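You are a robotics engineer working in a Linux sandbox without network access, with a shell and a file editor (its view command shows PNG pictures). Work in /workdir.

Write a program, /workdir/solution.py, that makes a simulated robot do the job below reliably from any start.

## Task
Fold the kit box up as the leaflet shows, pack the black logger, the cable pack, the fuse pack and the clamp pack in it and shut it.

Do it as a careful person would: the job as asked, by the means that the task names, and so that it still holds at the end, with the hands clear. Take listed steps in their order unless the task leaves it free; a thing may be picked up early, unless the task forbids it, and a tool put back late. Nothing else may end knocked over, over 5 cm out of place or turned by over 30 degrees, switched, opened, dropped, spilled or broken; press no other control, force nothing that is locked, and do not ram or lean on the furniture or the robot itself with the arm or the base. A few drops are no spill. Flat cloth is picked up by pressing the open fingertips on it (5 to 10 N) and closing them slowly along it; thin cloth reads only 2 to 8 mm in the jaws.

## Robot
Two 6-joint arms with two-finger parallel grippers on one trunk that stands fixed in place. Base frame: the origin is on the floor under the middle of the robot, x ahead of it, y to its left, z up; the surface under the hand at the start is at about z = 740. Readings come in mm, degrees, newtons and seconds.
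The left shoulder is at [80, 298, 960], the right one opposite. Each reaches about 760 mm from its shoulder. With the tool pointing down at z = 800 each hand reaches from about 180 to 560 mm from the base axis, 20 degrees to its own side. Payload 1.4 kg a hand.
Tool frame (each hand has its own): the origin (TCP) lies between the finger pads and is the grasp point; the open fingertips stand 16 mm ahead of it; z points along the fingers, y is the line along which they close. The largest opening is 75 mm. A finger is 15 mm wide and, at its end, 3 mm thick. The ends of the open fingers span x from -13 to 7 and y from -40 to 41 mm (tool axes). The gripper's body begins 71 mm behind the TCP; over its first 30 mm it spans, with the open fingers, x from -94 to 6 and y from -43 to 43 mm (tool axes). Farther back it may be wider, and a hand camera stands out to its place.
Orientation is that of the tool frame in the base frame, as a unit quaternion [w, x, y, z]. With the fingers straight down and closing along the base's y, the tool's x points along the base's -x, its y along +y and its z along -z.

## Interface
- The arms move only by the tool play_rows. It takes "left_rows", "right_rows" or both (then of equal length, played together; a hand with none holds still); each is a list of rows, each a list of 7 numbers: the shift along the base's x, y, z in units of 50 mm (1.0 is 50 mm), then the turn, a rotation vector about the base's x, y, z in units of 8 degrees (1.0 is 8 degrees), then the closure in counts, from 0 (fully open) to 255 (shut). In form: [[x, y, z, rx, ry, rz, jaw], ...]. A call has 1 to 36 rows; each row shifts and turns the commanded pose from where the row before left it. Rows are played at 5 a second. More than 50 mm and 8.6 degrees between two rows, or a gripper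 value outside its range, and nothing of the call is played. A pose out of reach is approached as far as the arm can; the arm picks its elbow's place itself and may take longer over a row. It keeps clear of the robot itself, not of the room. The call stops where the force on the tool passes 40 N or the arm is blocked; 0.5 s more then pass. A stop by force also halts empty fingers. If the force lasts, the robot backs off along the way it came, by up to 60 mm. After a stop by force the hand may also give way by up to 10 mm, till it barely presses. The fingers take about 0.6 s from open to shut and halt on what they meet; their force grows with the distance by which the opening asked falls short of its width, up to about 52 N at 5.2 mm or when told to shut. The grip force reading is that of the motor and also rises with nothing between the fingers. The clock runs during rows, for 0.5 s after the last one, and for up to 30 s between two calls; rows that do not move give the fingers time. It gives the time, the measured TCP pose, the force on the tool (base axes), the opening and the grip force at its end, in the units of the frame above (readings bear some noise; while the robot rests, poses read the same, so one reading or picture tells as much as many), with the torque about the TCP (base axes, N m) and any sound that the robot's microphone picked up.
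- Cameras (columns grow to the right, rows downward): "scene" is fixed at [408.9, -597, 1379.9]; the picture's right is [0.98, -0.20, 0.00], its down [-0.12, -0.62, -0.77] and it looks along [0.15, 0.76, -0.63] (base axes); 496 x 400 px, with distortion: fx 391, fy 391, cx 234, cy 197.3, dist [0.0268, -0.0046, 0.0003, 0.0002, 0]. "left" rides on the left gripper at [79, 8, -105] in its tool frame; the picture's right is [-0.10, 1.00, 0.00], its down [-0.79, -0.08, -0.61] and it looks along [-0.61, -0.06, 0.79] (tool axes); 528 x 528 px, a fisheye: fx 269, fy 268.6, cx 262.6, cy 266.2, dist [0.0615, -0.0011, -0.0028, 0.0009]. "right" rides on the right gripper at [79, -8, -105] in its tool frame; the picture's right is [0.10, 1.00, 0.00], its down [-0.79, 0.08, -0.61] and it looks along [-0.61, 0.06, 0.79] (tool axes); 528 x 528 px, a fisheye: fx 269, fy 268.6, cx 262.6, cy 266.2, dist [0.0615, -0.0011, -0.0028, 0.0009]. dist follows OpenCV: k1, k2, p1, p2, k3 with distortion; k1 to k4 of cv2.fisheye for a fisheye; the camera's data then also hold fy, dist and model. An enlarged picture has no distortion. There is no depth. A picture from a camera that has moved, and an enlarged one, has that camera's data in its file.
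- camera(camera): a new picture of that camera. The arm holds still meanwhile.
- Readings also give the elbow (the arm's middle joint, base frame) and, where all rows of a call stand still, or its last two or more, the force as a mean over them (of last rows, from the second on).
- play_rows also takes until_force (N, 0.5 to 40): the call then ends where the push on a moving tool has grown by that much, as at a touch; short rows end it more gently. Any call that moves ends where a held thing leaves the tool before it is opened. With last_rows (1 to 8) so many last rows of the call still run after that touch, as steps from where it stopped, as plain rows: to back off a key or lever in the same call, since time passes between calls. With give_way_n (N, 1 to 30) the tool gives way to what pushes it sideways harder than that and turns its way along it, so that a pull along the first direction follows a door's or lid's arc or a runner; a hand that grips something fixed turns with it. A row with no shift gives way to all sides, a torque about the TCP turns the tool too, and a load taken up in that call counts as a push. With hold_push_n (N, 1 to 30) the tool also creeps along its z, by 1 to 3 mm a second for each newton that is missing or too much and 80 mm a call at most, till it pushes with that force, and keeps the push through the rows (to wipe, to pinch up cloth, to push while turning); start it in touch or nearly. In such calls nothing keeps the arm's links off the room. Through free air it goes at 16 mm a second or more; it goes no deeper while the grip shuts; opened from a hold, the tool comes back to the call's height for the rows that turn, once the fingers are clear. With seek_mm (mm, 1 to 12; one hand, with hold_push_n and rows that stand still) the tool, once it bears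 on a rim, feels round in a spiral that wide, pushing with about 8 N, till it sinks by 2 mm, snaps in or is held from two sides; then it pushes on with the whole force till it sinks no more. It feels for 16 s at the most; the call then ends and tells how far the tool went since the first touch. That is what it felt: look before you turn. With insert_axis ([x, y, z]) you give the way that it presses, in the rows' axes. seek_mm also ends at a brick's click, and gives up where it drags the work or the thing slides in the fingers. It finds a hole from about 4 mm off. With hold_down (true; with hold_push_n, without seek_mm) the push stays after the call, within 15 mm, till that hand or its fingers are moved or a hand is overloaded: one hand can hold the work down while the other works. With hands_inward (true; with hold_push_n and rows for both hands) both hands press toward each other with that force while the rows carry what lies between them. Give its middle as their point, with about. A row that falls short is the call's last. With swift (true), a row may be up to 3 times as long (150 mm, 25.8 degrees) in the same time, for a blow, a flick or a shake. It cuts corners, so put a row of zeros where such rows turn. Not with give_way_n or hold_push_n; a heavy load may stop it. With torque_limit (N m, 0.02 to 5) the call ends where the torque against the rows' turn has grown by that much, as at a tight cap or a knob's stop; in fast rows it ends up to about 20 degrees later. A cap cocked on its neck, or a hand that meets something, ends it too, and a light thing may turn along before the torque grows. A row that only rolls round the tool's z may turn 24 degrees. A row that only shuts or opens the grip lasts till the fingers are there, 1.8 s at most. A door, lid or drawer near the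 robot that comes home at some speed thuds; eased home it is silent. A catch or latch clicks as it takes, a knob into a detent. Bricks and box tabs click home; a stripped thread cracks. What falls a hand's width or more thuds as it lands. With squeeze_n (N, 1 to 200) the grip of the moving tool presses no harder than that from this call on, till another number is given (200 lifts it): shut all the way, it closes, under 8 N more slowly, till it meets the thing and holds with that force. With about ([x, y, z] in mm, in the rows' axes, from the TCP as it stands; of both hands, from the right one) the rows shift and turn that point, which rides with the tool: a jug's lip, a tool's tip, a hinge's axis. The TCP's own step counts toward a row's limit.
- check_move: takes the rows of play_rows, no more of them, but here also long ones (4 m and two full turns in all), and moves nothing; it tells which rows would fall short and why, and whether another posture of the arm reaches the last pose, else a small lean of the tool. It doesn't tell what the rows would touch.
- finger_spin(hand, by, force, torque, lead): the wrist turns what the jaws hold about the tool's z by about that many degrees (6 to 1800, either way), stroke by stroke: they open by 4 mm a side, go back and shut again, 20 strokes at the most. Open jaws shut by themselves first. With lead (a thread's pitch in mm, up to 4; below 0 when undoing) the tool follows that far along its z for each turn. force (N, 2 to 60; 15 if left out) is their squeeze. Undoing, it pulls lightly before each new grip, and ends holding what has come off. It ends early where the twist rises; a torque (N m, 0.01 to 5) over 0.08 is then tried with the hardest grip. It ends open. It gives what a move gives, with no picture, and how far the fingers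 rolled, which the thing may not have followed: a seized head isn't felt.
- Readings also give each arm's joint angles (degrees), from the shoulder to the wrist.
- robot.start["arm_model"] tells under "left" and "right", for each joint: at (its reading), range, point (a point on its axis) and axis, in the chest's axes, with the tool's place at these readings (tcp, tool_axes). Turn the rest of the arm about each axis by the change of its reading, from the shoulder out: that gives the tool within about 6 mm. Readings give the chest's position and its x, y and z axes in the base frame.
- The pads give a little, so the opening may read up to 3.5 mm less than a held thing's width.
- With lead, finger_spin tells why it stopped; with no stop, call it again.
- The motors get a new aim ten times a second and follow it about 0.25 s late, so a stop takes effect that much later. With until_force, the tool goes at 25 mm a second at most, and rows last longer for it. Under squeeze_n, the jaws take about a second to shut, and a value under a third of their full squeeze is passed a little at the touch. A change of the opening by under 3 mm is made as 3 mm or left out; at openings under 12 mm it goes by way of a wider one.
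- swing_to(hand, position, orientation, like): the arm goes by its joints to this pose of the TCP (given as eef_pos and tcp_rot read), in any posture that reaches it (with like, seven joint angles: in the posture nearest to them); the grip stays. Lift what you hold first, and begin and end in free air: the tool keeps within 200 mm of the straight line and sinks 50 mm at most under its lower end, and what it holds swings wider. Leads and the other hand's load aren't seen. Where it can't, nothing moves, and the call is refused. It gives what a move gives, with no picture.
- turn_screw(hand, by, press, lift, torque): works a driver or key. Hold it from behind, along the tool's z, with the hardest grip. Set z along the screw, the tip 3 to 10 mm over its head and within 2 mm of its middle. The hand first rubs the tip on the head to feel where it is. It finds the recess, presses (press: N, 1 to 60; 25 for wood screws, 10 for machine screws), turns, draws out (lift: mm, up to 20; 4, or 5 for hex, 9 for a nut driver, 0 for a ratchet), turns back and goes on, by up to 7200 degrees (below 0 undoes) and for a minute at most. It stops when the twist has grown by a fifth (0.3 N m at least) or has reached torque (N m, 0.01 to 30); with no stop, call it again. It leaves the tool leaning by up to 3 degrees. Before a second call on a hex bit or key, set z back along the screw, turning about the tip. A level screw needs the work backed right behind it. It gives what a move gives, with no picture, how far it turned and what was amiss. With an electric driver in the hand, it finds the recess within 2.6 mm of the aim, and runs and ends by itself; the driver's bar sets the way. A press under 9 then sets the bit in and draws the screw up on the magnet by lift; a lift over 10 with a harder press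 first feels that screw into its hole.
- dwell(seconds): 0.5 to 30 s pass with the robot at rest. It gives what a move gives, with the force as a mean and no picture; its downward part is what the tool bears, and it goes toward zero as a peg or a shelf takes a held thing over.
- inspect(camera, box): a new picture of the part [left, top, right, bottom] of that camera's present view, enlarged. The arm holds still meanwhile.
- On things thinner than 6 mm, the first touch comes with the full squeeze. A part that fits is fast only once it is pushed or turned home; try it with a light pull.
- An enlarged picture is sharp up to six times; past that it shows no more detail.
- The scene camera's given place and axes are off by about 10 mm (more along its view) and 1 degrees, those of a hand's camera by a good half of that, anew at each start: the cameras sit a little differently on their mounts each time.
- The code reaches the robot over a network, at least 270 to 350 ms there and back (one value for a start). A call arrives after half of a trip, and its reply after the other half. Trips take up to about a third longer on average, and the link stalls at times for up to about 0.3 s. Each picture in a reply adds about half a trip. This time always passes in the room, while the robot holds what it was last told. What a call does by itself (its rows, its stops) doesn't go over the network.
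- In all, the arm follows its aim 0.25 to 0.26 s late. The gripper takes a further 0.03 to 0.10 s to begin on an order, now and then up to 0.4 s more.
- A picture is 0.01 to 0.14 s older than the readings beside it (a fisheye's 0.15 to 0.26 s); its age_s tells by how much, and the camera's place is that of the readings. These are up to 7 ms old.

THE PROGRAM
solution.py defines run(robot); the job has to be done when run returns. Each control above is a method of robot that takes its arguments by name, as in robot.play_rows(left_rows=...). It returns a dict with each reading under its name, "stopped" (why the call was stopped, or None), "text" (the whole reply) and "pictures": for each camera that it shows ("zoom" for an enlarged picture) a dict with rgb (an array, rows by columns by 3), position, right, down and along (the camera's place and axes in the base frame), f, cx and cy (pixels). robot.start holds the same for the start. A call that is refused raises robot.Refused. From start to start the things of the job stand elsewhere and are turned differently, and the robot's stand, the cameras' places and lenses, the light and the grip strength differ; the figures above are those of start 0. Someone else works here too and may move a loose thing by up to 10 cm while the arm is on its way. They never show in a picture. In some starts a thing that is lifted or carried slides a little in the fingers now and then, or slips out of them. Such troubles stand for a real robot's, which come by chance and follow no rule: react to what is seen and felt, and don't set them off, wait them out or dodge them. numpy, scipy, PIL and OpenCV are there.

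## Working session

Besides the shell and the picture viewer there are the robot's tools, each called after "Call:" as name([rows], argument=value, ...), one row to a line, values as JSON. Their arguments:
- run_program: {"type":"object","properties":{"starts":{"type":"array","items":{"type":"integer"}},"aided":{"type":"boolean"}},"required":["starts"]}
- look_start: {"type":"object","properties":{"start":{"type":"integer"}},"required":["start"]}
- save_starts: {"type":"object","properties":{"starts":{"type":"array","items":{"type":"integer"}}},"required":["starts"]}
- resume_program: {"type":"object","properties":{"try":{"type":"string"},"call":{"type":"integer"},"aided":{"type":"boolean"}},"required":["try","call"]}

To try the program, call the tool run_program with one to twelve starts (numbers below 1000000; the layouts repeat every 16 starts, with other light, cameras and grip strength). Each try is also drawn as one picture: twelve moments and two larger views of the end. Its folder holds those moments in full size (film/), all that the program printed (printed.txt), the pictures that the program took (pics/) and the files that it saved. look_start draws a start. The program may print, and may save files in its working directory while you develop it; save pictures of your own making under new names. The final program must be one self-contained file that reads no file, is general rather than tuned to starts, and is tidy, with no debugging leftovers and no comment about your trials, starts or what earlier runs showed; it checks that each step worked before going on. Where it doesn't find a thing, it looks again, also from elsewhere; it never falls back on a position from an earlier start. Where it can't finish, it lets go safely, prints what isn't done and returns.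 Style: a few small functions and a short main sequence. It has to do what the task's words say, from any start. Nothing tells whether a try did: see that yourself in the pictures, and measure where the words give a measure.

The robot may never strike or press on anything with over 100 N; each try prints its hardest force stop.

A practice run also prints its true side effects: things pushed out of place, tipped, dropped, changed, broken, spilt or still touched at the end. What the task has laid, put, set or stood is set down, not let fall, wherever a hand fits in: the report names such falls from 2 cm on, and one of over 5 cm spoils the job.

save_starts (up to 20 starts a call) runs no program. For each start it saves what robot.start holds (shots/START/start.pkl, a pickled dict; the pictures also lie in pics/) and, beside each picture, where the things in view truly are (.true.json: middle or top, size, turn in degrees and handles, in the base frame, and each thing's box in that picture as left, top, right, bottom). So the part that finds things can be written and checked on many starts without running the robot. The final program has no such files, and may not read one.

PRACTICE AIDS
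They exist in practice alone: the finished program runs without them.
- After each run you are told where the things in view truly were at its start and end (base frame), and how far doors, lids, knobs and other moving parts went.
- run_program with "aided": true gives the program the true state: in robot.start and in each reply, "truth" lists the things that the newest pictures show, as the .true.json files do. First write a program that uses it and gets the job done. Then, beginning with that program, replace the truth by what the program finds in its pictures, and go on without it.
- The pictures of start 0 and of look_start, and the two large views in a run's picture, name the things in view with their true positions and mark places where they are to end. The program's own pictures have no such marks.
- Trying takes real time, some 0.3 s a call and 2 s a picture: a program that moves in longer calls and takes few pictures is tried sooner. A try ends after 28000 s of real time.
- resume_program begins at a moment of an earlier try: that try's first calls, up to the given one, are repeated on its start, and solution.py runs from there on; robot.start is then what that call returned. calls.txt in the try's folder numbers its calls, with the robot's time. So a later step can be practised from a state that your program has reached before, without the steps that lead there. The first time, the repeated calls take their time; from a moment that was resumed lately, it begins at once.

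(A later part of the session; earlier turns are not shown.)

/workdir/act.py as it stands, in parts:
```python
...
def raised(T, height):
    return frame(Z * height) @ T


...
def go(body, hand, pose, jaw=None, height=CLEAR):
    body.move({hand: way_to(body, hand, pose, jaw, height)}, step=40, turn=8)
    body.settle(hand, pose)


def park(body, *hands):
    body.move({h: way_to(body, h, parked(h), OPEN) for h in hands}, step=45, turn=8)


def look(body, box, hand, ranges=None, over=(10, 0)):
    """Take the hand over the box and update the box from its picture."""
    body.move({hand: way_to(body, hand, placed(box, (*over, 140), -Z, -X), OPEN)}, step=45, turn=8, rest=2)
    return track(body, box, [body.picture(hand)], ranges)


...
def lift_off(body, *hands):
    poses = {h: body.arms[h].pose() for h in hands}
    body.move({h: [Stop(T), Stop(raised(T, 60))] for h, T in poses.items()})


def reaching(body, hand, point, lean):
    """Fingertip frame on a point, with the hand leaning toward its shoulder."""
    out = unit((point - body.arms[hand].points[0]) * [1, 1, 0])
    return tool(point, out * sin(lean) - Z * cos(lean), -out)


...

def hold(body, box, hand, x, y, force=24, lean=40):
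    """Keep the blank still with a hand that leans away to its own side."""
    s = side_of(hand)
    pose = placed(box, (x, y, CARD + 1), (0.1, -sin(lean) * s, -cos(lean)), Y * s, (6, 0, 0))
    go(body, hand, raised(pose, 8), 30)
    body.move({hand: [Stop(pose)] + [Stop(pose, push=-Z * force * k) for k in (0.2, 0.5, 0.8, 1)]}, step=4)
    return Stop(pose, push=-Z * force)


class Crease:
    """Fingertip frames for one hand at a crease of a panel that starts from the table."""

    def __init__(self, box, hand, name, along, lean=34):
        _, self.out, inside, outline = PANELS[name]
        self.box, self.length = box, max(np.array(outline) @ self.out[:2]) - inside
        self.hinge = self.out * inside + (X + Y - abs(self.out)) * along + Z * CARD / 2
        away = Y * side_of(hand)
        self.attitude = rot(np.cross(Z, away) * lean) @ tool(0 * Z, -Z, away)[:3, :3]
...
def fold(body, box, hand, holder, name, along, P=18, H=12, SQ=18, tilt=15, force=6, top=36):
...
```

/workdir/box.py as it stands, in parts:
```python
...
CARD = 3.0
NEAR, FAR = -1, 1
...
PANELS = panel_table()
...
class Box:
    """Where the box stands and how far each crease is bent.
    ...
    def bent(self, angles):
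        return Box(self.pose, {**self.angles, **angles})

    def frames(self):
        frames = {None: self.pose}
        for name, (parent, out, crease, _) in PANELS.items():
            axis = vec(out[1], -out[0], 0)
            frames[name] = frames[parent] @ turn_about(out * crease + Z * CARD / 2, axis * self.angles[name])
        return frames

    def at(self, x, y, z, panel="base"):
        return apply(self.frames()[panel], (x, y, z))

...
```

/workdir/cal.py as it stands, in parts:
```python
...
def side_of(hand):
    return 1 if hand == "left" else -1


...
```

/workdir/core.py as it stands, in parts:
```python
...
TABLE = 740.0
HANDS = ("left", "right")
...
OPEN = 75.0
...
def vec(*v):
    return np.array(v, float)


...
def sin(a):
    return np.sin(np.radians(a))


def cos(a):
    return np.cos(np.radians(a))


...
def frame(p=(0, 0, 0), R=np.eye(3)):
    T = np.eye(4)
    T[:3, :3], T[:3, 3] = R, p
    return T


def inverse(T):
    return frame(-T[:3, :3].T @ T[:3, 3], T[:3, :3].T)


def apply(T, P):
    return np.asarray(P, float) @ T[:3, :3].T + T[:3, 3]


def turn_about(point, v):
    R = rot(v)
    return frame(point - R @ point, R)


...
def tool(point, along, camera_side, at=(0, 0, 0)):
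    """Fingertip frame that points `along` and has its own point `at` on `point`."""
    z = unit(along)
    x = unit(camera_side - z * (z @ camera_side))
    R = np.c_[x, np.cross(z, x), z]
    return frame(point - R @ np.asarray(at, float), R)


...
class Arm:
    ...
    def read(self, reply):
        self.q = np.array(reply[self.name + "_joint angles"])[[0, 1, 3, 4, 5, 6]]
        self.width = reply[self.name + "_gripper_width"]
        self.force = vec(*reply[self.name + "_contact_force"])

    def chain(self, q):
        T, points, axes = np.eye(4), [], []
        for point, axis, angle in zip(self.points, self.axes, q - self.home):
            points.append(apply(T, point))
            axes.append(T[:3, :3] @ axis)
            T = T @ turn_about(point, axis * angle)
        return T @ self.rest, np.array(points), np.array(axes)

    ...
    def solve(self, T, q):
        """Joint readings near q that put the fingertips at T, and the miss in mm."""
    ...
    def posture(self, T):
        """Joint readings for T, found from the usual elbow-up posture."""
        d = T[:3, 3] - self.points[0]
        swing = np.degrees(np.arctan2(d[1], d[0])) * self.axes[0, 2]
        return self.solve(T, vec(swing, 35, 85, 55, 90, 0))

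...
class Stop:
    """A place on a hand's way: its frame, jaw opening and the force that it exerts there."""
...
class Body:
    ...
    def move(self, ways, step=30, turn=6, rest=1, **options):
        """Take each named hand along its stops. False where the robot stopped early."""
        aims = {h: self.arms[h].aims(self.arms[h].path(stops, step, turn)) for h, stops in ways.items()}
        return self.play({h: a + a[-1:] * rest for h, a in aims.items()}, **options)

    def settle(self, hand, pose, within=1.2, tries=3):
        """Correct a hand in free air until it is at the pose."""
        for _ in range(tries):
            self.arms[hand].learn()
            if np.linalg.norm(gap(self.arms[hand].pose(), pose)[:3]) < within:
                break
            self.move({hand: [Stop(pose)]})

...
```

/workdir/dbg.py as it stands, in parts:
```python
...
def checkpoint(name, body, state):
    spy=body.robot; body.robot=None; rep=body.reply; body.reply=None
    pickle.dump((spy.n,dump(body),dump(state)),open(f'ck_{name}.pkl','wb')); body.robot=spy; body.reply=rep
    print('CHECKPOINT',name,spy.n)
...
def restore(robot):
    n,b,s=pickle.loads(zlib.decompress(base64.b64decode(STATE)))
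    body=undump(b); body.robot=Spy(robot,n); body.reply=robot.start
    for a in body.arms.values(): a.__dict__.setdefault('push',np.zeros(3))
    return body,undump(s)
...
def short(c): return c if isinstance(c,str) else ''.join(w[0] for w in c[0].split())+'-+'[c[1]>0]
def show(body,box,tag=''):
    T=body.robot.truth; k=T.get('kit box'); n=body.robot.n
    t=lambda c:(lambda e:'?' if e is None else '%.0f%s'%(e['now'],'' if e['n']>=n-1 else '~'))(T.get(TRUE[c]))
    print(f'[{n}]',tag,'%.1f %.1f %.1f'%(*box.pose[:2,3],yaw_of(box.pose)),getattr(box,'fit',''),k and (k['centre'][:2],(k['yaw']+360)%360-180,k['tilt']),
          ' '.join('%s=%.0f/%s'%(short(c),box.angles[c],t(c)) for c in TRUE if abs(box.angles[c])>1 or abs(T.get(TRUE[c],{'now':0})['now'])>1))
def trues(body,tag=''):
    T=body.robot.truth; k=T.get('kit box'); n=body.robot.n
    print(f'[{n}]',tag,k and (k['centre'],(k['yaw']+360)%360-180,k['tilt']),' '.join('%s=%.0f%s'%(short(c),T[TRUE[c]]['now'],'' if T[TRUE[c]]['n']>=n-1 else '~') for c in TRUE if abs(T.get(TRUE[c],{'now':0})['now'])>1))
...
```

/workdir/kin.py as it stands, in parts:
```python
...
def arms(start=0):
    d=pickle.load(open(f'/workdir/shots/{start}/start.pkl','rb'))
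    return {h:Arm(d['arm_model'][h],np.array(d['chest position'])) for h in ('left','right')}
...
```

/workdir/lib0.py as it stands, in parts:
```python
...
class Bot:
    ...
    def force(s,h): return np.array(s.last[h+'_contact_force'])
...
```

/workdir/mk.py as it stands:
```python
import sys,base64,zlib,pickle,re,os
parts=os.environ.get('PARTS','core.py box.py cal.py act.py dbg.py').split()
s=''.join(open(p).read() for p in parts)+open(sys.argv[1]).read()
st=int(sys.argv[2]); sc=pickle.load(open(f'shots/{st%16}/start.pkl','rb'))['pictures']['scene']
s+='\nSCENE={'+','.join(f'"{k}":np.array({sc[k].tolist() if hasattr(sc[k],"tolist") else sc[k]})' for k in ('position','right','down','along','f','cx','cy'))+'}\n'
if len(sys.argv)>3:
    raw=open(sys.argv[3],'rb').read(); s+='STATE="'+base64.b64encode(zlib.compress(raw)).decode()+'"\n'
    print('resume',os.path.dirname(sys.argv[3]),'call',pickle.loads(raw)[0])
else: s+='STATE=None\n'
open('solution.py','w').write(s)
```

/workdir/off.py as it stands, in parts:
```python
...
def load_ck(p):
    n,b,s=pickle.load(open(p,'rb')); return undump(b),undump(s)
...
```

```bash
cd /workdir; cat pinch_old.py; cat a13.py; cat off.py; cat mont.py; ls start0 start0/pics
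```

```text
def pinch_pose(box, point, out, camera_side, width, lean):
    """One fingertip on `point`, the other `width` farther out, the hand leaning in by `lean`."""
    along, across = -Z * cos(lean) + out * sin(lean), out * cos(lean) + Z * sin(lean)
    return placed(box, point + across * width / 2, along, camera_side)


def pinch_up(body, box, hand, crease, along, camera_side, lean, P=22, H=8, SQ=18, back=16):
    """Start a fold: one finger presses the card inside the crease while the other lifts the edge."""
    _, out, inside, outline = PANELS[crease]
    arm, length = body.arms[hand], max(np.array(outline) @ out[:2]) - inside
    point = out * inside + (X + Y - abs(out)) * along + Z * CARD

    def pose(back, width, angle):
        return pinch_pose(box, point - out * back, out, camera_side, width, angle)

    def tell(tag):
        T=inverse(box.pose)@arm.pose(); s=np.sign(T[:3,1]@out)
        A,B=apply(T,(0,-s*arm.width/2,0)),apply(T,(0,s*arm.width/2,0))
        print('%s A %.1f %.1f B %.1f %.1f w %.1f F %.0f %.0f g %.0f'%(tag,A@out-inside,A[2],B@out-inside,B[2],arm.width,arm.force@box.way(*out),arm.force[2],body.reply[hand+'_grip_force']),end='|')
    width, push = length + back + 6, -Z * P
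    go(body, hand, raised(pose(back, width, -5), 10), width)
    body.move({hand: [Stop(pose(back, width, -5))] + [Stop(pose(back, width, -3), push=push * k) for k in (.2,.5,.8,1)]}, step=4); tell('dn')
    push = push - box.way(*out) * H
    body.move({hand: [Stop(pose(back, width - 6, -3), 0, push)]}, rest=4, squeeze_n=SQ); tell('sq')
    for angle, squeeze in ((15, SQ), (lean, SQ+3)):
        body.move({hand: [Stop(pose(max(arm.width - length, 0), arm.width, angle), 0, push)]}, turn=3, squeeze_n=squeeze); tell(angle)
    held = arm.width
    body.move({hand: [Stop(arm.pose(), OPEN), Stop(raised(arm.pose(), 60))]})
    return held


def hold(body, box, hand, x, y, force=24):
    """Keep the blank still with a hand that leans away to its own side."""
    s = side_of(hand)
    press(body, hand, placed(box, (x, y, CARD + 1), (0.15, -0.65 * s, -1), Y * s), force, 50)


def sweep(body, box, hand, crease, along, attitude, face, force):
    """Bend a raised panel as far as its crease goes, with shut fingers behind it."""
    _, out, inside, outline = PANELS[crease]
    length = max(np.array(outline) @ out[:2]) - inside
    hinge = out * inside + (X + Y - abs(out)) * along + Z * CARD / 2
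    start = box.angles[crease]

    def stop(angle, beyond=0, push=0):
        steep = max(angle, face)
        tip = hinge + (out * cos(angle) + Z * sin(angle)) * length - (out * cos(steep) + Z * sin(steep)) * 11
        tip = tip + (out * sin(steep) - Z * cos(steep)) * (4.5 + beyond)
        return Stop(placed(box, tip, *attitude), 0, box.way(*(Z * cos(angle) - out * sin(angle))) * push)

    go(body, hand, stop(start, 9).pose, 0)
    forth = [stop(a, 0, force * min(1, (a - start) / 30)) for a in np.linspace(start, 150, 14)]
    body.move({hand: forth}, step=6, rest=3)
    body.move({hand: [stop(a) for a in (135, 120, 105, 90, 75)] + [stop(70, 5)]}, step=10, rest=0)
exec(open('off.py').read())
body,box=load_ck('runs/025_start13/ck_placed.pkl')
for a in body.arms.values(): a.offsets*=0
def span(arm,f,angles):
    ok=[]
    for a in angles:
        q,e=arm.posture(f(a))
        if e<1 and 35<q[2]<158: ok.append(a)
    return '%3d..%3d'%(ok[0],ok[-1]) if ok else '   --   '
L=body.arms['left']
for x,y in ((370,130),(415,130),(370,90),(415,90)):
  box=Box(frame((x,y,TABLE))); print(x,y)
  for s in (FAR,NEAR):
    o=[]
    for cam in (Y,-Y):
      for lean in (-20,0,20,40):
        G=tool(vec(117*s,112,7),vec(0,-sin(lean),-cos(lean)),cam)
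        o.append(span(L,lambda a:box.bent({('side',s):a}).frames()['side',s]@G,range(0,71,5)))
    print('  P2',s,*o); o=[]
    for cam in (Y,-Y):
      for lean in (-20,0,20,40):
        G=tool(vec(111*s,0,1.5),vec(-s*cos(lean),-sin(lean),0),cam)
        o.append(span(L,lambda a:box.bent({('side',s):a}).frames()['side',s]@G,range(40,146,5)))
    print('  P3',s,*o); o=[]
    for cam in (X,-X):
      for lean in (-20,0,20):
        G=tool(vec(112*s,113,3),vec(sin(lean),0,-cos(lean)),cam)
        o.append(span(L,lambda a:box.bent({('front ear',s):a}).frames()['front ear',s]@G,range(-5,71,5)))
    print('  P1',s,*o)
import sys,glob,json
from PIL import Image
import os
exec(''.join(open(p).read() for p in os.environ.get('PARTS','core.py box.py cal.py act.py dbg.py').split()))
def load_ck(p):
    n,b,s=pickle.load(open(p,'rb')); return undump(b),undump(s)
def load_pic(p):
    s=json.load(open(p[:-4]+'.json')); s['rgb']=np.array(Image.open(p).convert('RGB')); return s
import sys
from PIL import Image
def mont(files,out,cols=3,scale=1.0):
    ims=[Image.open(f).convert('RGB') if isinstance(f,str) else Image.fromarray(f) for f in files]
    w=max(i.size[0] for i in ims);h=max(i.size[1] for i in ims)
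    rows=(len(ims)+cols-1)//cols
    W=Image.new('RGB',(w*cols,h*rows))
    for i,m in enumerate(ims): W.paste(m,((i%cols)*w,(i//cols)*h))
    if scale!=1: W=W.resize((int(W.size[0]*scale),int(W.size[1]*scale)),Image.LANCZOS)
    W.save(out)
if __name__=='__main__':
    mont(sys.argv[3:],'/workdir/v/a.png',int(sys.argv[1]),float(sys.argv[2]))
start0:
pics

start0/pics:
000_left.json
000_left.png
000_right.json
000_right.png
000_scene.json
000_scene.png
```

View /workdir/start0/pics/000_scene.png

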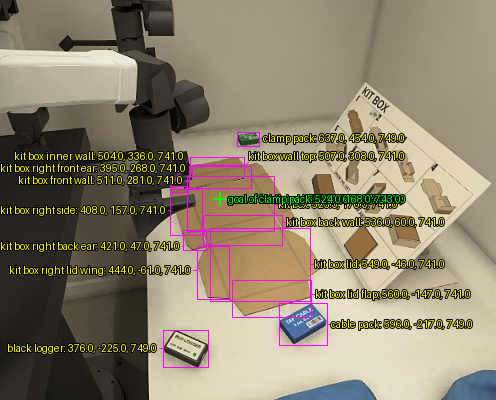

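```bash
cd /workdir; python3 - <<'E'
s=open('act.py').read()
s=s[:s.index('class Crease')]
open('act.py','w').write(s)
E
cat > fold.py <<'E'
# ---------------------------------------------------------------- folding

def strain(arm, poses):
    """How far a run of poses takes the arm beyond what it does with ease."""
    q, worst = arm.posture(poses[0])[0], 0
    for T in poses:
        q, miss = arm.solve(T, q)
        worst = max(worst, miss + max(0, q[2] - 152) + max(0, 42 - q[2]))
    return worst


def swing(box, panel, grip, crease, angles):
    """Frames of a grip that rides on a panel while a crease bends."""
    return [box.bent({crease: a}).frames()[panel] @ grip for a in angles]


def easiest(arm, box, panel, grips, crease, angles):
    return min(grips, key=lambda g: round(strain(arm, swing(box, panel, g, crease, angles))))


def backed(T, distance):
    return T @ frame(-Z * distance)


def steps(start, end, size=5):
    return np.linspace(start, end, int(abs(end - start) / size) + 2)


def pinch_ear(body, box, hand, s, top=58, P=16, SQ=11):
    """Lift a front ear: one finger stands at its crease while the other takes its edge along."""
    arm, ear = body.arms[hand], ("front ear", s)

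    def pose(lean, angle, width):
        foot = vec(111 * s, 77, CARD - 1)
        return box.pose @ turn_about(foot, X * angle) @ tool(foot, vec(sin(lean), 0, -cos(lean)), -X, (5, -width / 2, 0))

    lean = min((0, 10, 20, 28), key=lambda a: round(strain(arm, [pose(a, t, 66) for t in (-4, 20, 40, top)])))
    go(body, hand, raised(pose(lean, -4, OPEN), 10), OPEN)
    body.move({hand: [Stop(pose(lean, -4, OPEN), push=-Z * P * k) for k in (0, 0.2, 0.5, 0.8, 1)]}, step=4); tell(body,box,hand,'dn %d'%lean)
    body.move({hand: [Stop(pose(lean, -3, 67), 0, -Z * P)]}, rest=5, squeeze_n=SQ); tell(body,box,hand,'sq')
    body.move({hand: [Stop(pose(lean, a, 66), push=-Z * P) for a in steps(0, top, 4)]}, rest=2); tell(body,box,hand,'top')
    held = arm.width
    back = [Stop(pose(lean, a, 66), push=-Z * P * 0.6) for a in steps(top, 30, 7)]
    body.move({hand: back + [Stop(pose(lean, 28, 72), OPEN)] * 2 + [Stop(backed(pose(lean, 28, 72), 40))]})
    return held


def twist_side(body, box, hand, s, top=62, SQ=30):
    """Start a side by turning it at its lifted ear."""
    arm, side = body.arms[hand], ("side", s)
    grips = [tool(vec(117 * s, 110, 6), vec(0, -sin(a), -cos(a)), c) for a in (20, 30, 40) for c in (-Y, Y)]
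    grip = easiest(arm, box, side, grips, side, (0, 20, 40, top))
    print('P2',grip[:3,0],grip[:3,2],strain(arm,swing(box,side,grip,side,(0,20,40,top))))
    start = box.frames()[side] @ grip
    go(body, hand, backed(start, 30), 66)
    body.move({hand: [Stop(start)]}, step=10); body.settle(hand, start); tell(body,box,hand,'at')
    body.move({hand: [Stop(start, 0)]}, rest=4, squeeze_n=SQ); tell(body,box,hand,'sq')
    body.move({hand: [Stop(T, push=-Z * 3) for T in swing(box, side, grip, side, steps(0, top))]}, rest=2); tell(body,box,hand,'top'); snap(body)
    back = swing(box, side, grip, side, steps(top, 0.6 * (top - 13), 7))
    body.move({hand: [Stop(T) for T in back] + [Stop(back[-1], 66)] * 2 + [Stop(backed(back[-1], 50))]})


def crease_side(body, box, hand, s, top=142):
    """Take a started side by its faces and bend it well past upright."""
    arm, side = body.arms[hand], ("side", s)
    grips = [tool(vec(113 * s, 20, CARD / 2), vec(-s * cos(a), -sin(a), 0), c) for a in (0, 20, 30, 40) for c in (-Y, Y)]
    first = 60
    grip = easiest(arm, box, side, grips, side, (first, 90, 115, 135))
    print('P3',grip[:3,0],grip[:3,2],strain(arm,swing(box,side,grip,side,(first,90,115,135))))
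    start = swing(box, side, grip, side, [first])[0]
    go(body, hand, backed(start, 45), OPEN)
    body.move({hand: [Stop(start)]}, step=10); body.settle(hand, start); tell(body,box,hand,'at')
    body.move({hand: [Stop(start, 0)]}, rest=4, squeeze_n=200); tell(body,box,hand,'sq'); snap(body)
    body.move({hand: [Stop(T, push=-Z * 3) for T in swing(box, side, grip, side, steps(first, top))]}, rest=3); tell(body,box,hand,'top'); snap(body)
    back = swing(box, side, grip, side, steps(top, 82, 7))
    body.move({hand: [Stop(T) for T in back] + [Stop(back[-1], 40)] * 2 + [Stop(backed(back[-1], 60))]})


E
cat >> dbg.py <<'E'
def tell(body,box,h,tag=''):
    a=body.arms[h]; T=inverse(box.pose)@a.pose()
    print(tag,'(%.0f %.0f %.0f) w%.1f F(%.0f %.0f %.0f)'%(*T[:3,3],a.width,*(a.force@box.pose[:3,:3])),body.reply.get('stopped') or '',end='| ')
def snap(body,tag=''):
    body.robot.camera(camera='scene'); trues(body,tag)
E
sed -i 's/core.py box.py cal.py act.py dbg.py/core.py box.py cal.py act.py fold.py dbg.py/' mk.py off.py
cat > e17.py <<'E'
def run(robot):
    body,box=restore(robot); L,R=body.arms['left'],body.arms['right']
    look(body,box,'left'); show(body,box)
    for s in (FAR,NEAR):
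        pinch_ear(body,box,'left',s)
        look(body,box,'left',{('front ear',s):(0,50)}); show(body,box)
        twist_side(body,box,'left',s)
        box.angles['side',s]=30
        look(body,box,'left',{('front ear',s):(0,50),('side',s):(0,50)}); show(body,box)
        crease_side(body,box,'left',s)
        box.angles['side',s]=78
        look(body,box,'left',{('side',s):(20,100)}); show(body,box)
    checkpoint('sides',body,box)
E
python3 mk.py e17.py 13 runs/028_start13/ck_placed.pkl
```

```text
resume runs/028_start13 call 69
```

Call:
resume_program(try="runs/028_start13", call=69, aided=true)

```text
start 13: the program ran to its end; ended at 328 s after 78 calls; force stops 0; side effects: none; picture: runs/030_start13/film.png
truly, at the start (base frame, mm): kit box middle [443.0, 120.0, 741.0], turned -173.0 degrees; black logger middle [343.0, -296.0, 749.0], turned 59.0 degrees; kit box inside top [443.0, 119.0, 743.0], turned -173.0 degrees; cable pack middle [537.0, -328.0, 749.0], turned 2.0 degrees; fuse pack middle [352.0, 429.0, 748.0], turned 20.0 degrees; clamp pack middle [482.0, 400.0, 749.0], turned -171.0 degrees; kit box right front ear middle [315.0, 218.0, 741.0], turned to -0.0 degrees (shut 90.0, open 0.0); kit box right side middle [328.0, 107.0, 741.0], turned to 0.0 degrees (shut 90.0, open 0.0); kit box right back ear middle [341.0, -3.0, 741.0], turned to 0.0 degrees (shut 90.0, open 0.0); kit box right lid wing middle [364.0, -111.0, 741.0], turned to 0.0 degrees (shut 90.0, open 0.0); kit box front wall middle [430.0, 231.0, 741.0], turned to -0.0 degrees (shut 90.0, open 0.0); kit box wall top middle [427.0, 258.0, 741.0], turned to -0.0 degrees (shut 90.0, open 0.0); kit box inner wall middle [423.0, 286.0, 741.0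], turned to -0.0 degrees (shut 90.0, open 0.0); kit box back wall middle [456.0, 10.0, 741.0], turned to -0.0 degrees (shut 90.0, open 0.0); kit box lid middle [468.0, -96.0, 741.0], turned to 0.0 degrees (shut 90.0, open 0.0); kit box lid flap middle [480.0, -196.0, 741.0], turned to 0.0 degrees (shut 90.0, open 0.0)
truly, at the end (base frame, mm): kit box middle [420.0, 68.0, 741.0], turned -176.0 degrees; black logger middle [345.0, -314.0, 749.0], turned 53.0 degrees; kit box inside top [420.0, 66.0, 743.0], turned -176.0 degrees; cable pack middle [537.0, -328.0, 749.0], turned 2.0 degrees; fuse pack middle [352.0, 429.0, 748.0], turned 20.0 degrees; clamp pack middle [482.0, 400.0, 749.0], turned -171.0 degrees; kit box right side middle [314.0, 60.0, 761.0], turned to 52.5 degrees (shut 90.0, open 0.0); kit box left side middle [518.0, 75.0, 765.0], turned to 75.3 degrees (shut 90.0, open 0.0); kit box back wall middle [428.0, -43.0, 742.0], turned to 0.0 degrees (shut 90.0, open 0.0); kit box right front ear middle [316.0, 171.0, 768.0], turned to 23.9 degrees (shut 90.0, open 0.0); kit box front wall middle [412.0, 179.0, 741.0], turned to -0.0 degrees (shut 90.0, open 0.0); kit box right back ear middle [322.0, -50.0, 761.0], turned to 0.4 degrees (shut 90.0, open 0.0); kit box left back ear middle [526.0, -35.0, 765.0], turned to -1.1 degrees (shut 90.0, open 0.0); kit box left front ear middle [505.0, 186.0, 767.0], turned to 10.3 degrees (shut 90.0, open 0.0); kit box wall top middle [410.0, 207.0, 742.0], turned to 0.4 degrees (shut 90.0, open 0.0); kit box inner wall middle [408.0, 234.0, 742.0], turned to 0.2 degrees (shut 90.0, open 0.0)
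truly, parts that move: kit box right front ear turns from 90 (shut) to 0 (open) degrees: -0 at the start, -0 to 63.2 on the way, 23.9 at the end; kit box right side turns from 90 (shut) to 0 (open) degrees: 0 at the start, -0.1 to 95.1 on the way, 52.5 at the end; kit box right back ear turns from 90 (shut) to 0 (open) degrees: 0 at the start, 0 to 0.5 on the way, 0.4 at the end; kit box right lid wing turns from 90 (shut) to 0 (open) degrees: 0 at the start, 0 to 0.3 on the way, 0.3 at the end; kit box front wall turns from 90 (shut) to 0 (open) degrees: -0 at the start, -5.5 to 0.8 on the way, -0 at the end; kit box wall top turns from 90 (shut) to 0 (open) degrees: -0 at the start, -0.5 to 1.8 on the way, 0.4 at the end; kit box inner wall turns from 90 (shut) to 0 (open) degrees: -0 at the start, -0.3 to 3.2 on the way, 0.2 at the end; kit box back wall turns from 90 (shut) to 0 (open) degrees: -0 at the start, -0.4 to 0.1 on the way, 0 at the end
[71]  380.1 98.1 1.0 (192, 241) ([384.0, 94.0], 0.0, 0) 
dn 20 (116 116 3) w74.8 F(0 -2 18) | sq (117 117 2) w60.1 F(-3 4 19) | top (117 97 32) w54.5 F(-3 3 14) | [81]  374.3 98.3 1.5 (163, 198) ([379.0, 94.0], 1.0, 0) fe+=14/15
P2 [-0.  -0.9  0.3] [ 0.  -0.3 -0.9] 5.800071312553788e-05
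at (117 110 7) w65.0 F(-0 0 1) | sq (116 109 6) w42.7 F(0 1 3) | top (94 107 29) w42.6 F(-1 0 9) | [90]  ([372.0, 89.0, 743.0], 1.0, 0) s+=62 fe+=13
[93]  381.0 97.5 1.7 (185, 240) ([385.0, 92.0], 1.0, 0) s+=30/31 fe+=13/15
P3 [ 0.6 -0.8 -0. ] [-0.8 -0.6  0. ] 0.00013090972692556696
at (116 35 34) w74.2 F(-0 8 11) | sq (95 11 36) w2.2 F(-3 2 7) | [103]  ([364.0, 79.0, 741.0], 1.0, 0) s+=53 fe+=3
top (65 6 35) w2.8 F(-5 1 19) | [105]  ([390.0, 74.0, 745.0], 0.0, 1) front=-5 top=2 inner=3 s+=139 fe+=-4 be+=-6
[108]  395.6 78.2 1.1 (169, 226) ([398.0, 73.0], 0.0, 0) fe-=0/1 s+=77/76 fe+=12/10 be+=0/-1
dn 0 (-108 114 3) w74.5 F(-2 -3 25) | sq (-107 113 2) w60.6 F(-2 4 18) | top (-108 96 31) w54.9 F(-1 2 14) | [118]  394.4 77.5 1.4 (159, 201) ([397.0, 71.0], 1.0, 0) fe-=20/23 s+=76/76 fe+=12/10 be+=0/-1
P2 [-0.  -0.9  0.5] [ 0.  -0.5 -0.9] 0.00010489456070587164
at (-115 110 6) w65.9 F(-1 1 1) | sq (-116 109 6) w42.8 F(-1 0 0) | top (-95 108 35) w42.7 F(-1 -1 9) | [129]  ([405.0, 68.0, 747.0], 0.0, 1) front=-2 s-=61 fe-=22 s+=76 fe+=10 be+=-1~
[132]  394.0 71.0 0.1 (168, 211) ([397.0, 66.0], -1.0, 0) s-=31/30 fe-=23/24 s+=76/76 fe+=11/10 be+=0/-1
P3 [0.3 0.9 0. ] [ 0.9 -0.3  0. ] 2.0316477260028547
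TEXT 133 ["left hand out of reach, approached as far as the arm can: row 17 (row 17: the arm would meet the robot's body; short by 14.0 mm and 0.0 degrees)"] []
TEXT 135 ["left hand out of reach, approached as far as the arm can: row 1 (row 1: the arm would meet the robot's body; short by 9.0 mm and 3.0 degrees)"] []
at (-101 25 30) w74.8 F(0 -0 3) | sq (-96 22 33) w2.9 F(-3 1 8) | [142]  ([429.0, 66.0, 741.0], 0.0, 0) s-=39 fe-=24 s+=75 fe+=10 be+=-1~
top (-65 19 49) w4.1 F(-8 6 18) | [144]  ([425.0, 70.0, 742.0], 6.0, 0) s-=95 fe-=24 s+=75 fe+=10 be+=-1
[147]  416.3 75.8 4.8 (198, 224) ([420.0, 68.0], 4.0, 0) s-=54/52 fe-=24/24 s+=76/75 fe+=11/10 be+=0/-1
CHECKPOINT sides 147
```

```bash
cd /workdir
cat > a14.py <<'E'
exec(open('off.py').read())
body,box=load_ck('runs/025_start13/ck_placed.pkl')
for a in body.arms.values(): a.offsets*=0
print(body.arms['left'].limits.T, body.arms['right'].limits.T)
for x,y in ((370,130),(415,130),(370,90),(415,90),(370,50),(415,50)):
  box=Box(frame((x,y,TABLE))).bent({('side',1):86,('side',-1):86}); print(x,y)
  for h in HANDS:
    o=[]
    for name,out in (('front ear',Y),('back ear',-Y)):
      for s in (FAR,NEAR):
        o.append(short((name,s)))
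        for c in (1,-1):
          G=tool(vec(118*s,0,1.5)+out*115,vec(-s,0,0),c*out)
          o.append('%3.0f'%strain(body.arms[h],swing(box,(name,s),G,(name,s),(0,30,60,90,115,140))))
    for s in (FAR,NEAR):
      o.append('s%d'%s)
      for c in (1,-1):
       for a in (0,20,35):
        a*=side_of(h)
        G=tool(vec(106*s,20*side_of(h),1.5),vec(-s*cos(a),-sin(a),0),c*Y)
        o.append('%3.0f'%strain(body.arms[h],[frame(X*s*27)@swing(box,('side',s),G,('side',s),[90])[0]]+swing(box,('side',s),G,('side',s),(90,115,140))))
    print('  ',h[0],*o)
E
python3 a14.py
```

```text
[[-145.5  -85.5    4.5  -85.5    4.5 -115.5]
 [ 170.5  115.5  172.5   85.5  175.5  115.5]] [[-145.5  -85.5    4.5  -85.5    4.5 -115.5]
 [ 170.5  115.5  172.5   85.5  175.5  115.5]]
370 130
   l fe+   0 195 fe- 114   0 be+   8 141 be- 190   0 s1   0   0   0   0   0   0 s-1   3   0   3   5   3   4
   r fe+ 124 137 fe- 330  61 be+  33 282 be-  89  44 s1 127  34  22  60  92   0 s-1  62  56  52  74  34   0
415 130
   l fe+   0 218 fe- 129   0 be+  29 148 be- 194   0 s1   0   0   0   0   0   0 s-1  17   6   0  10   0   0
   r fe+ 119 149 fe- 327  70 be+  47 309 be-  99  36 s1  65  42 120  75  47 106 s-1  54  46  44 102  63  33
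370 90
   l fe+   0 205 fe- 109   0 be+  15 135 be- 200   0 s1   0   0   0   0   0   0 s-1   8   0   0  17   1   5
   r fe+ 106 137 fe- 328  44 be+  27 288 be-  92  36 s1 128  17  15  47  29   0 s-1  56  47  44  40  14   0
415 90
   l fe+   0 265 fe- 123   0 be+  52 157 be- 205   0 s1  11   0   0   0   0   0 s-1  21   6   0  12   0   0
   r fe+ 116 148 fe- 321  53 be+  40 301 be- 102  28 s1  47  38  10  62  42  28 s-1  48  39  36  59  35  11
370 50
   l fe+   0 223 fe- 104   0 be+  50 131 be- 214   0 s1   0   0   0   4   0   0 s-1  12   0   0  28  13   7
   r fe+  70 152 fe- 286  32 be+   0 297 be-  95  26 s1  23  10   7  34   0   0 s-1  49  39  35  26   2   0
415 50
   l fe+   0 288 fe- 117   0 be+  43 153 be- 219   0 s1 113   0   0   0   0   0 s-1  25   8   0  20   6   0
   r fe+ 101 148 fe- 317  37 be+  54 267 be- 106  19 s1 124   5   3  50 110   0 s-1  41  31  27  43  19   0
```

```bash
cd /workdir; cat > fold.py <<'E'
# ---------------------------------------------------------------- folding

def strain(arm, poses):
    """How far a run of poses takes the arm beyond what it does with ease."""
    q, worst = arm.posture(poses[0])[0], 0
    for T in poses:
        q, miss = arm.solve(T, q)
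        worst = max(worst, miss + max(0, q[2] - 152) + max(0, 42 - q[2]))
    return worst


def easiest(arm, options, poses):
    """The first of the options whose poses the arm takes with most ease."""
    return min(options, key=lambda option: round(strain(arm, poses(option))))


def swing(box, grip, crease, angles):
    """Frames of a grip that rides on a panel while its crease bends."""
    return [box.bent({crease: a}).frames()[crease] @ grip for a in angles]


def backed(T, distance):
    return T @ frame(-Z * distance)


def steps(start, end, size=5):
    return np.linspace(start, end, int(abs(end - start) / size) + 2)


def pinch(body, box, hand, x, y, top, leans=(0, 10, 20, 28), P=16, SQ=11):
    """Lift an edge from the table: one finger stands on the card while the other takes the edge along."""
    arm, foot = body.arms[hand], vec(x, y, CARD - 1)

    def pose(lean, angle, width=66):
        return box.pose @ turn_about(foot, X * angle) @ tool(foot, vec(sin(lean), 0, -cos(lean)), -X, (5, -width / 2, 0))

    lean = easiest(arm, leans, lambda a: [pose(a, t) for t in (-4, 20, 40, top)])
    go(body, hand, raised(pose(lean, -4, OPEN), 10), OPEN)
    body.move({hand: [Stop(pose(lean, -4, OPEN), push=-Z * P * k) for k in (0, 0.2, 0.5, 0.8, 1)]}, step=4)
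    body.move({hand: [Stop(pose(lean, -3, 67), 0, -Z * P)]}, rest=5, squeeze_n=SQ); tell(body,box,hand,'sq')
    body.move({hand: [Stop(pose(lean, a), push=-Z * P) for a in steps(0, top, 4)]}, rest=2); tell(body,box,hand,'top')
    held, eased = arm.width, pose(lean, top / 2, 72)
    back = [Stop(pose(lean, a), push=-Z * P * 0.6) for a in steps(top, top / 2, 7)]
    body.move({hand: back + [Stop(eased, OPEN)] * 2 + [Stop(backed(eased, 40))]}, squeeze_n=200)
    return held


def twist_side(body, box, hand, s, top=62, SQ=30):
    """Start a side by turning it at its lifted ear."""
    side = ("side", s)
    grips = [tool(vec(117 * s, 108, 5), vec(0, -sin(a), -cos(a)), c) for a in (20, 30, 40) for c in (-Y, Y)]
    grip = easiest(body.arms[hand], grips, lambda g: swing(box, g, side, (0, 20, 40, top)))
    start = box.frames()[side] @ grip
    go(body, hand, backed(start, 30), 66)
    body.move({hand: [Stop(start)]}, step=10)
    body.move({hand: [Stop(start, 0)]}, rest=4, squeeze_n=SQ); tell(body,box,hand,'sq')
    body.move({hand: [Stop(T, push=-Z * 3) for T in swing(box, grip, side, steps(0, top))]}, rest=2)
    back = swing(box, grip, side, steps(top, 0.6 * (top - 13), 7))
    body.move({hand: [Stop(T) for T in back] + [Stop(back[-1], 66)] * 2 + [Stop(backed(back[-1], 50))]}, squeeze_n=200)


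def crease_side(body, box, hand, s, top=142, P=12):
    """Draw a started side upright between the jaws, then bend it well past upright."""
    side = ("side", s)
    grips = [tool(vec(105 * s, 20, CARD / 2), vec(-s * cos(a), -sin(a), 0), c) for a in (0, 20, 35) for c in (-Y, Y)]

    def closing(grip, width):
        upright = swing(box, grip, side, [90])[0]
        low = 12 - 6 * abs(grip[1, 2])
        return frame(box.way(s, 0, 0) * max(width / 2 - 4, 0) - Z * np.interp(width, (3, 26), (0, low))) @ upright

    grip = easiest(body.arms[hand], grips, lambda g: [closing(g, 62)] + swing(box, g, side, (90, 115, 135)))
    print('P3',grip[:3,0],grip[:3,2])
    go(body, hand, raised(closing(grip, 62), 10), 62)
    stops = [Stop(closing(grip, 62), push=-Z * P * k) for k in (0, 0.4, 0.8, 1)]
    stops += [Stop(closing(grip, w), w, -Z * np.interp(w, (15, 30), (2, P))) for w in (54, 48, 42, 36, 30, 24, 18, 12, 6, 0)]
    body.move({hand: stops}, rest=2); tell(body,box,hand,'sq'); snap(body)
    body.move({hand: [Stop(T, push=-Z * 3) for T in swing(box, grip, side, steps(90, top))]}, rest=3); tell(body,box,hand,'top'); snap(body)
    back = swing(box, grip, side, steps(top, 84, 7))
    body.move({hand: [Stop(T) for T in back] + [Stop(back[-1], 30)] * 2 + [Stop(backed(back[-1], 60))]})


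def push_ear(body, box, hand, ear, top=150):
    """Sweep an ear round with the shut fingers."""
    s, out = ear[1], PANELS[ear][1]

    def stop(lean, angle, side, off, force):
        model = box.bent({ear: angle, ("side", s): side})
        tip = model.at(*(X * s * 127 + out * 121 - Z * off), ear)
        tip[2] = TABLE + 36
        return Stop(reaching(body, hand, tip, lean) @ frame(X * 3), push=model.way(0, 0, force, ear))

    def way(lean):
        first = stop(lean, box.angles[ear], box.angles["side", s], 22, 0)
        return [first] + [stop(lean, a, np.interp(a, (90, 135), (86, 78)), 8, 3) for a in steps(box.angles[ear], top, 11)]

    lean = easiest(body.arms[hand], (0, 10, 20, 30), lambda a: [p.pose for p in way(a)[::3]])
    go(body, hand, way(lean)[0].pose, 0)
    body.move({hand: way(lean)[1:]}, step=10, rest=3); tell(body,box,hand,'ear%d'%lean)
    back = [stop(lean, a, 80, 8, 0) for a in (130, 110, 90, 70)]
    body.move({hand: back + [Stop(raised(back[-1].pose, 40))]}, rest=0)


def roll_front(body, box, hand):
    """Raise the front wall, roll the inner wall over the ears and squeeze its tabs home."""
    def stop(front, bend, tilt, width, force, off=0):
        model = box.bent({"front": front, "top": bend, "inner": bend})
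        slope = max(front + 2 * bend, 107 - tilt)
        deep = np.interp(front + 2 * bend, (20, 60), (9, 14))
        tip = model.at(0, 190, 0, "inner") - box.way(0, cos(slope), sin(slope)) * deep + box.way(0, off, 0)
        tip[2] = max(tip[2], TABLE + 5)
        pose = tool(tip, box.way(0, -sin(tilt), -cos(tilt)), box.way(-1, 0, 0), (0, -width / 2 - 2, 0))
        return Stop(pose, width, box.way(0, -sin(slope - 15), cos(slope - 15)) * force if front < 90 else model.way(0, 0, force, "inner"))

    go(body, hand, stop(0, 10, 30, 0, 0, 10).pose, 0); tell(body,box,hand,'at')
    rise = [stop(a, np.interp(a, (0, 30), (10, 18)), np.interp(a, (20, 80), (30, 0)), 0, 4) for a in steps(0, 88, 5)]
    body.move({hand: rise}, rest=0); tell(body,box,hand,'up'); snap(body)
    over = [stop(90, b, 0, np.interp(b, (18, 40, 55, 70, 90), (0, 54, 52, 40, 14)), 8) for b in steps(18, 90, 5)]
    body.move({hand: over[:8]}, rest=0); tell(body,box,hand,'over'); snap(body)
    body.move({hand: over[8:]}, rest=0); tell(body,box,hand,'down'); snap(body)
    home = stop(90, 90, 0, 10, 0)
    home.jaw = 0
    body.move({hand: [home]}, rest=4); tell(body,box,hand,'sq'); snap(body)
    body.move({hand: [Stop(home.pose, 40)] * 2 + [Stop(raised(home.pose, 70))]}); snap(body)


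E
python3 - <<'E'
s=open('/workdir/act.py').read()
s=s.replace('def hold(body, box, hand, x, y, force=24, lean=40):','def hold(body, box, hand, x, y, force=20, lean=38):')
open('/workdir/act.py','w').write(s)
E
cat > e18.py <<'E'
def run(robot):
    body,box=restore(robot); L,R=body.arms['left'],body.arms['right']
    look(body,box,'left'); show(body,box)
    for s in (FAR,NEAR):
        pinch(body,box,'left',111*s,77,58)
        look(body,box,'left',{('front ear',s):(0,50)}); show(body,box)
        twist_side(body,box,'left',s)
        box.angles['side',s]=30
        look(body,box,'left',{('front ear',s):(0,50),('side',s):(0,50)}); show(body,box)
        crease_side(body,box,'left',s)
        box.angles['side',s]=78
        look(body,box,'left',{('side',s):(20,100)}); show(body,box)
    checkpoint('sides',body,box)
    hold(body,box,'left',0,20,14)
    for s in (FAR,NEAR):
        push_ear(body,box,'right',('back ear',s)); box.angles['back ear',s]=78
    park(body,'right'); lift_off(body,'left')
    look(body,box,'left',{('back ear',s):(20,100) for s in (1,-1)}); show(body,box); park(body,'left')
    hold(body,box,'right',0,-20,14)
    for s in (FAR,NEAR):
        push_ear(body,box,'left',('front ear',s)); box.angles['front ear',s]=78
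    park(body,'left'); lift_off(body,'right'); park(body,'right')
    look(body,box,'left',{('front ear',s):(20,100) for s in (1,-1)}); show(body,box)
    checkpoint('ears',body,box)
E
python3 mk.py e18.py 13 runs/028_start13/ck_placed.pkl
```

```text
resume runs/028_start13 call 69
```

Call:
resume_program(try="runs/028_start13", call=69, aided=true)

```text
start 13: the program ran to its end; ended at 414 s after 108 calls; force stops 0; side effects: none; picture: runs/031_start13/film.png
truly, at the start (base frame, mm): kit box middle [443.0, 120.0, 741.0], turned -173.0 degrees; black logger middle [343.0, -296.0, 749.0], turned 59.0 degrees; kit box inside top [443.0, 119.0, 743.0], turned -173.0 degrees; cable pack middle [537.0, -328.0, 749.0], turned 2.0 degrees; fuse pack middle [352.0, 429.0, 748.0], turned 20.0 degrees; clamp pack middle [482.0, 400.0, 749.0], turned -171.0 degrees; kit box right front ear middle [315.0, 218.0, 741.0], turned to -0.0 degrees (shut 90.0, open 0.0); kit box right side middle [328.0, 107.0, 741.0], turned to 0.0 degrees (shut 90.0, open 0.0); kit box right back ear middle [341.0, -3.0, 741.0], turned to 0.0 degrees (shut 90.0, open 0.0); kit box right lid wing middle [364.0, -111.0, 741.0], turned to 0.0 degrees (shut 90.0, open 0.0); kit box front wall middle [430.0, 231.0, 741.0], turned to -0.0 degrees (shut 90.0, open 0.0); kit box wall top middle [427.0, 258.0, 741.0], turned to -0.0 degrees (shut 90.0, open 0.0); kit box inner wall middle [423.0, 286.0, 741.0], turned to -0.0 degrees (shut 90.0, open 0.0); kit box back wall middle [456.0, 10.0, 741.0], turned to -0.0 degrees (shut 90.0, open 0.0); kit box lid middle [468.0, -96.0, 741.0], turned to 0.0 degrees (shut 90.0, open 0.0); kit box lid flap middle [480.0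, -196.0, 741.0], turned to 0.0 degrees (shut 90.0, open 0.0)
truly, at the end (base frame, mm): kit box middle [406.0, 75.0, 741.0], turned 178.0 degrees; black logger middle [344.0, -304.0, 749.0], turned 56.0 degrees; kit box inside top [406.0, 74.0, 743.0], turned 178.0 degrees; cable pack middle [537.0, -328.0, 749.0], turned 2.0 degrees; fuse pack middle [352.0, 429.0, 748.0], turned 20.0 degrees; clamp pack middle [482.0, 400.0, 749.0], turned -171.0 degrees; kit box left side middle [509.0, 72.0, 763.0], turned to 60.4 degrees (shut 90.0, open 0.0); kit box back wall middle [402.0, -36.0, 742.0], turned to 0.0 degrees (shut 90.0, open 0.0); kit box front wall middle [410.0, 186.0, 742.0], turned to 0.0 degrees (shut 90.0, open 0.0); kit box left back ear middle [506.0, -39.0, 762.0], turned to -1.3 degrees (shut 90.0, open 0.0); kit box right side middle [290.0, 79.0, 742.0], turned to 0.1 degrees (shut 90.0, open 0.0); kit box left front ear middle [514.0, 184.0, 763.0], turned to -0.5 degrees (shut 90.0, open 0.0); kit box wall top middle [411.0, 214.0, 742.0], turned to 0.1 degrees (shut 90.0, open 0.0); kit box right back ear middle [286.0, -31.0, 742.0], turned to 0.9 degrees (shut 90.0, open 0.0); kit box right front ear middle [294.0, 192.0, 743.0], turned to 3.8 degrees (shut 90.0, open 0.0); kit box inner wall middle [412.0, 242.0, 742.0], turned to 1.0 degrees (shut 90.0, open 0.0)
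truly, parts that move: kit box right front ear turns from 90 (shut) to 0 (open) degrees: -0 at the start, -0 to 3.8 on the way, 3.8 at the end; kit box right side turns from 90 (shut) to 0 (open) degrees: 0 at the start, 0 to 0.5 on the way, 0.1 at the end; kit box right back ear turns from 90 (shut) to 0 (open) degrees: 0 at the start, 0 to 1.1 on the way, 0.9 at the end; kit box right lid wing turns from 90 (shut) to 0 (open) degrees: 0 at the start, 0 to 0.3 on the way, 0.3 at the end; kit box front wall turns from 90 (shut) to 0 (open) degrees: -0 at the start, -0.8 to 0.5 on the way, 0 at the end; kit box wall top turns from 90 (shut) to 0 (open) degrees: -0 at the start, -0 to 0.4 on the way, 0.1 at the end; kit box inner wall turns from 90 (shut) to 0 (open) degrees: -0 at the start, -0 to 1.3 on the way, 1 at the end; kit box back wall turns from 90 (shut) to 0 (open) degrees: -0 at the start, -0.2 to 0.1 on the way, 0 at the end
[71]  379.9 97.9 1.1 (194, 241) ([384.0, 94.0], 0.0, 0) 
sq (118 116 3) w60.5 F(-2 3 17) | top (117 97 31) w55.3 F(-3 4 12) | [81]  382.7 91.1 -3.2 (162, 215) ([387.0, 87.0], -4.0, 0) fe+=11/12
sq (122 109 10) w42.7 F(1 0 4) | [91]  389.4 90.7 -3.4 (192, 242) ([393.0, 86.0], -4.0, 0) s+=27/28 fe+=11/12
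P3 [ 0. -1. -0.] [-1. -0.  0.]
sq (97 19 26) w6.7 F(4 -0 2) | [97]  ([391.0, 86.0, 741.0], -4.0, 0) s+=79 fe+=13
top (84 16 19) w2.2 F(-2 1 10) | [99]  ([404.0, 82.0, 741.0], -4.0, 0) inner=1 be-=1 s+=142 fe+=-10 be+=-10
[102]  403.3 83.0 -2.1 (199, 233) ([405.0, 79.0], -3.0, 0) inner=0/1 s+=77/77 fe+=11/0 be+=0/-1
sq (-106 115 2) w64.8 F(-2 4 16) | top (-105 91 13) w11.6 F(-2 4 9) | [112]  405.7 78.7 -1.2 (165, 193) ([408.0, 74.0], -2.0, 0) inner=0/1 fe-=3/4 s+=77/77 fe+=11/0 be+=0/-1
TEXT 118 ['stopped in row 5 (left hand): the held thing left the tool; the commanded pose is now the measured one'] []
sq (-115 108 9) w18.6 F(0 1 -0) stopped in row 5 (left hand): the held thing left the tool; the commanded pose is now the measured one| TEXT 119 ['the left forearm leant on something, up to 19 N'] []
[122]  406.5 78.4 -1.9 (194, 223) ([410.0, 74.0], -2.0, 0) inner=0/1 fe-=2/3 s+=77/77 fe+=11/0 be+=0/-1
P3 [-0.3 -0.9 -0. ] [ 0.9 -0.3  0. ]
sq (-97 22 10) w0.0 F(1 -1 -3) | [128]  ([407.0, 74.0, 742.0], -2.0, 0) inner=1 fe-=4 s+=77 be+=-1
top (-75 19 9) w0.0 F(-4 0 2) | [130]  ([407.0, 74.0, 741.0], -2.0, 0) inner=1 fe-=4 s+=60 fe+=-7 be+=-1
[133]  402.1 79.8 -1.4 (171, 202) ([405.0, 74.0], -2.0, 0) inner=0/1 fe-=2/4 s+=63/60 fe+=9/-0 be+=0/-1
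CHECKPOINT sides 133
ear20 (81 -49 40) w0.0 F(-3 -3 -0) | TEXT 149 ['right hand out of reach, approached as far as the arm can: row 16 (row 16: the arm would meet the other arm; short by 4.0 mm and 1.0 degrees)'] []
ear0 (-67 -100 55) w0.0 F(-1 -16 7) | [154]  401.5 79.8 -1.3 (178, 229) ([405.0, 75.0], -2.0, 0) fe-=2/4 be-=58/1 s+=62/60 fe+=7/-0 be+=35/-1
ear10 (82 44 45) w0.0 F(-5 3 -0) | ear0 (-68 72 39) w0.0 F(7 10 2) | [177]  403.6 79.5 -1.4 (178, 228) ([406.0, 75.0], -2.0, 0) fe-=57/4 be-=57/1 s+=61/60 fe+=-1/-0 be+=35/-1
CHECKPOINT ears 177
```

```bash
cd /workdir; cat > a15.py <<'E'
exec(open('off.py').read())
body,box=load_ck('runs/025_start13/ck_placed.pkl')
for a in body.arms.values(): a.offsets*=0
L=body.arms['left']
T,pts,ax=L.chain(L.q); print(apply(inverse(T),pts[3:]))
HULL=np.array([(x,y,z) for x in (-94,6) for y in (-43,43) for z in (-87,-117)]+[(100,y,z) for y in (-25,25) for z in (-121,-146)]+[(-44+x,y,-200) for x in (-40,40) for y in (-40,40)])
def low(P): return min(apply(T,HULL)[:,2].min() for T in P)-TABLE
for x,y in ((370,130),(415,130),(370,90),(415,90),(390,60)):
  box=Box(frame((x,y,TABLE))); print(x,y)
  for s in (FAR,NEAR):
    o=[]
    for c in (1,-1):
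      for a in (0,10,20,30,40):
        G=tool(vec(117*s,108,5),vec(0,-sin(a),-cos(a)),c*Y); P=swing(box,G,('side',s),(0,20,40,60))
        o.append('%3.0f/%2.0f'%(strain(L,P),low(P)))
      o.append('|')
    print('  ',s,*o)
E
python3 a15.py
```

```text
[[ -44.1   -3.8 -256.2]
 [ -83.5    1.  -182.3]
 [ -44.    -0.1 -147. ]]
370 130
   1   0/32   0/30   1/28   0/24   0/18 |   0/32   0/23   0/13   0/ 2   0/-9 |
   -1  11/32   9/30   7/28   5/24   3/18 |   7/32   3/23   0/13   0/ 2   0/-9 |
415 130
   1   0/32   0/30   0/28   0/24   0/18 |   0/32   0/23   0/13   0/ 2   0/-9 |
   -1  25/32  23/30  21/28  18/24  16/18 |  22/32  18/23  14/13  10/ 2   6/-9 |
370 90
   1   0/32   0/30   0/28   0/24   0/18 |   0/32   0/23   0/13   0/ 2   0/-9 |
   -1  13/32   9/30   6/28   3/24   3/18 |   8/32   3/23   2/13   1/ 2   0/-9 |
415 90
   1   0/32   0/30   0/28   0/24   0/18 |   0/32   0/23   0/13   0/ 2   0/-9 |
   -1  27/32  24/30  20/28  16/24  12/18 |  22/32  17/23  12/13   6/ 2   1/-9 |
390 60
   1   0/32   0/30   0/28   0/24   0/18 |   0/32   0/23   0/13   0/ 2   0/-9 |
   -1  22/32  17/30  12/28   7/24   2/18 |  15/32   9/23   3/13   0/ 2   0/-9 |
```

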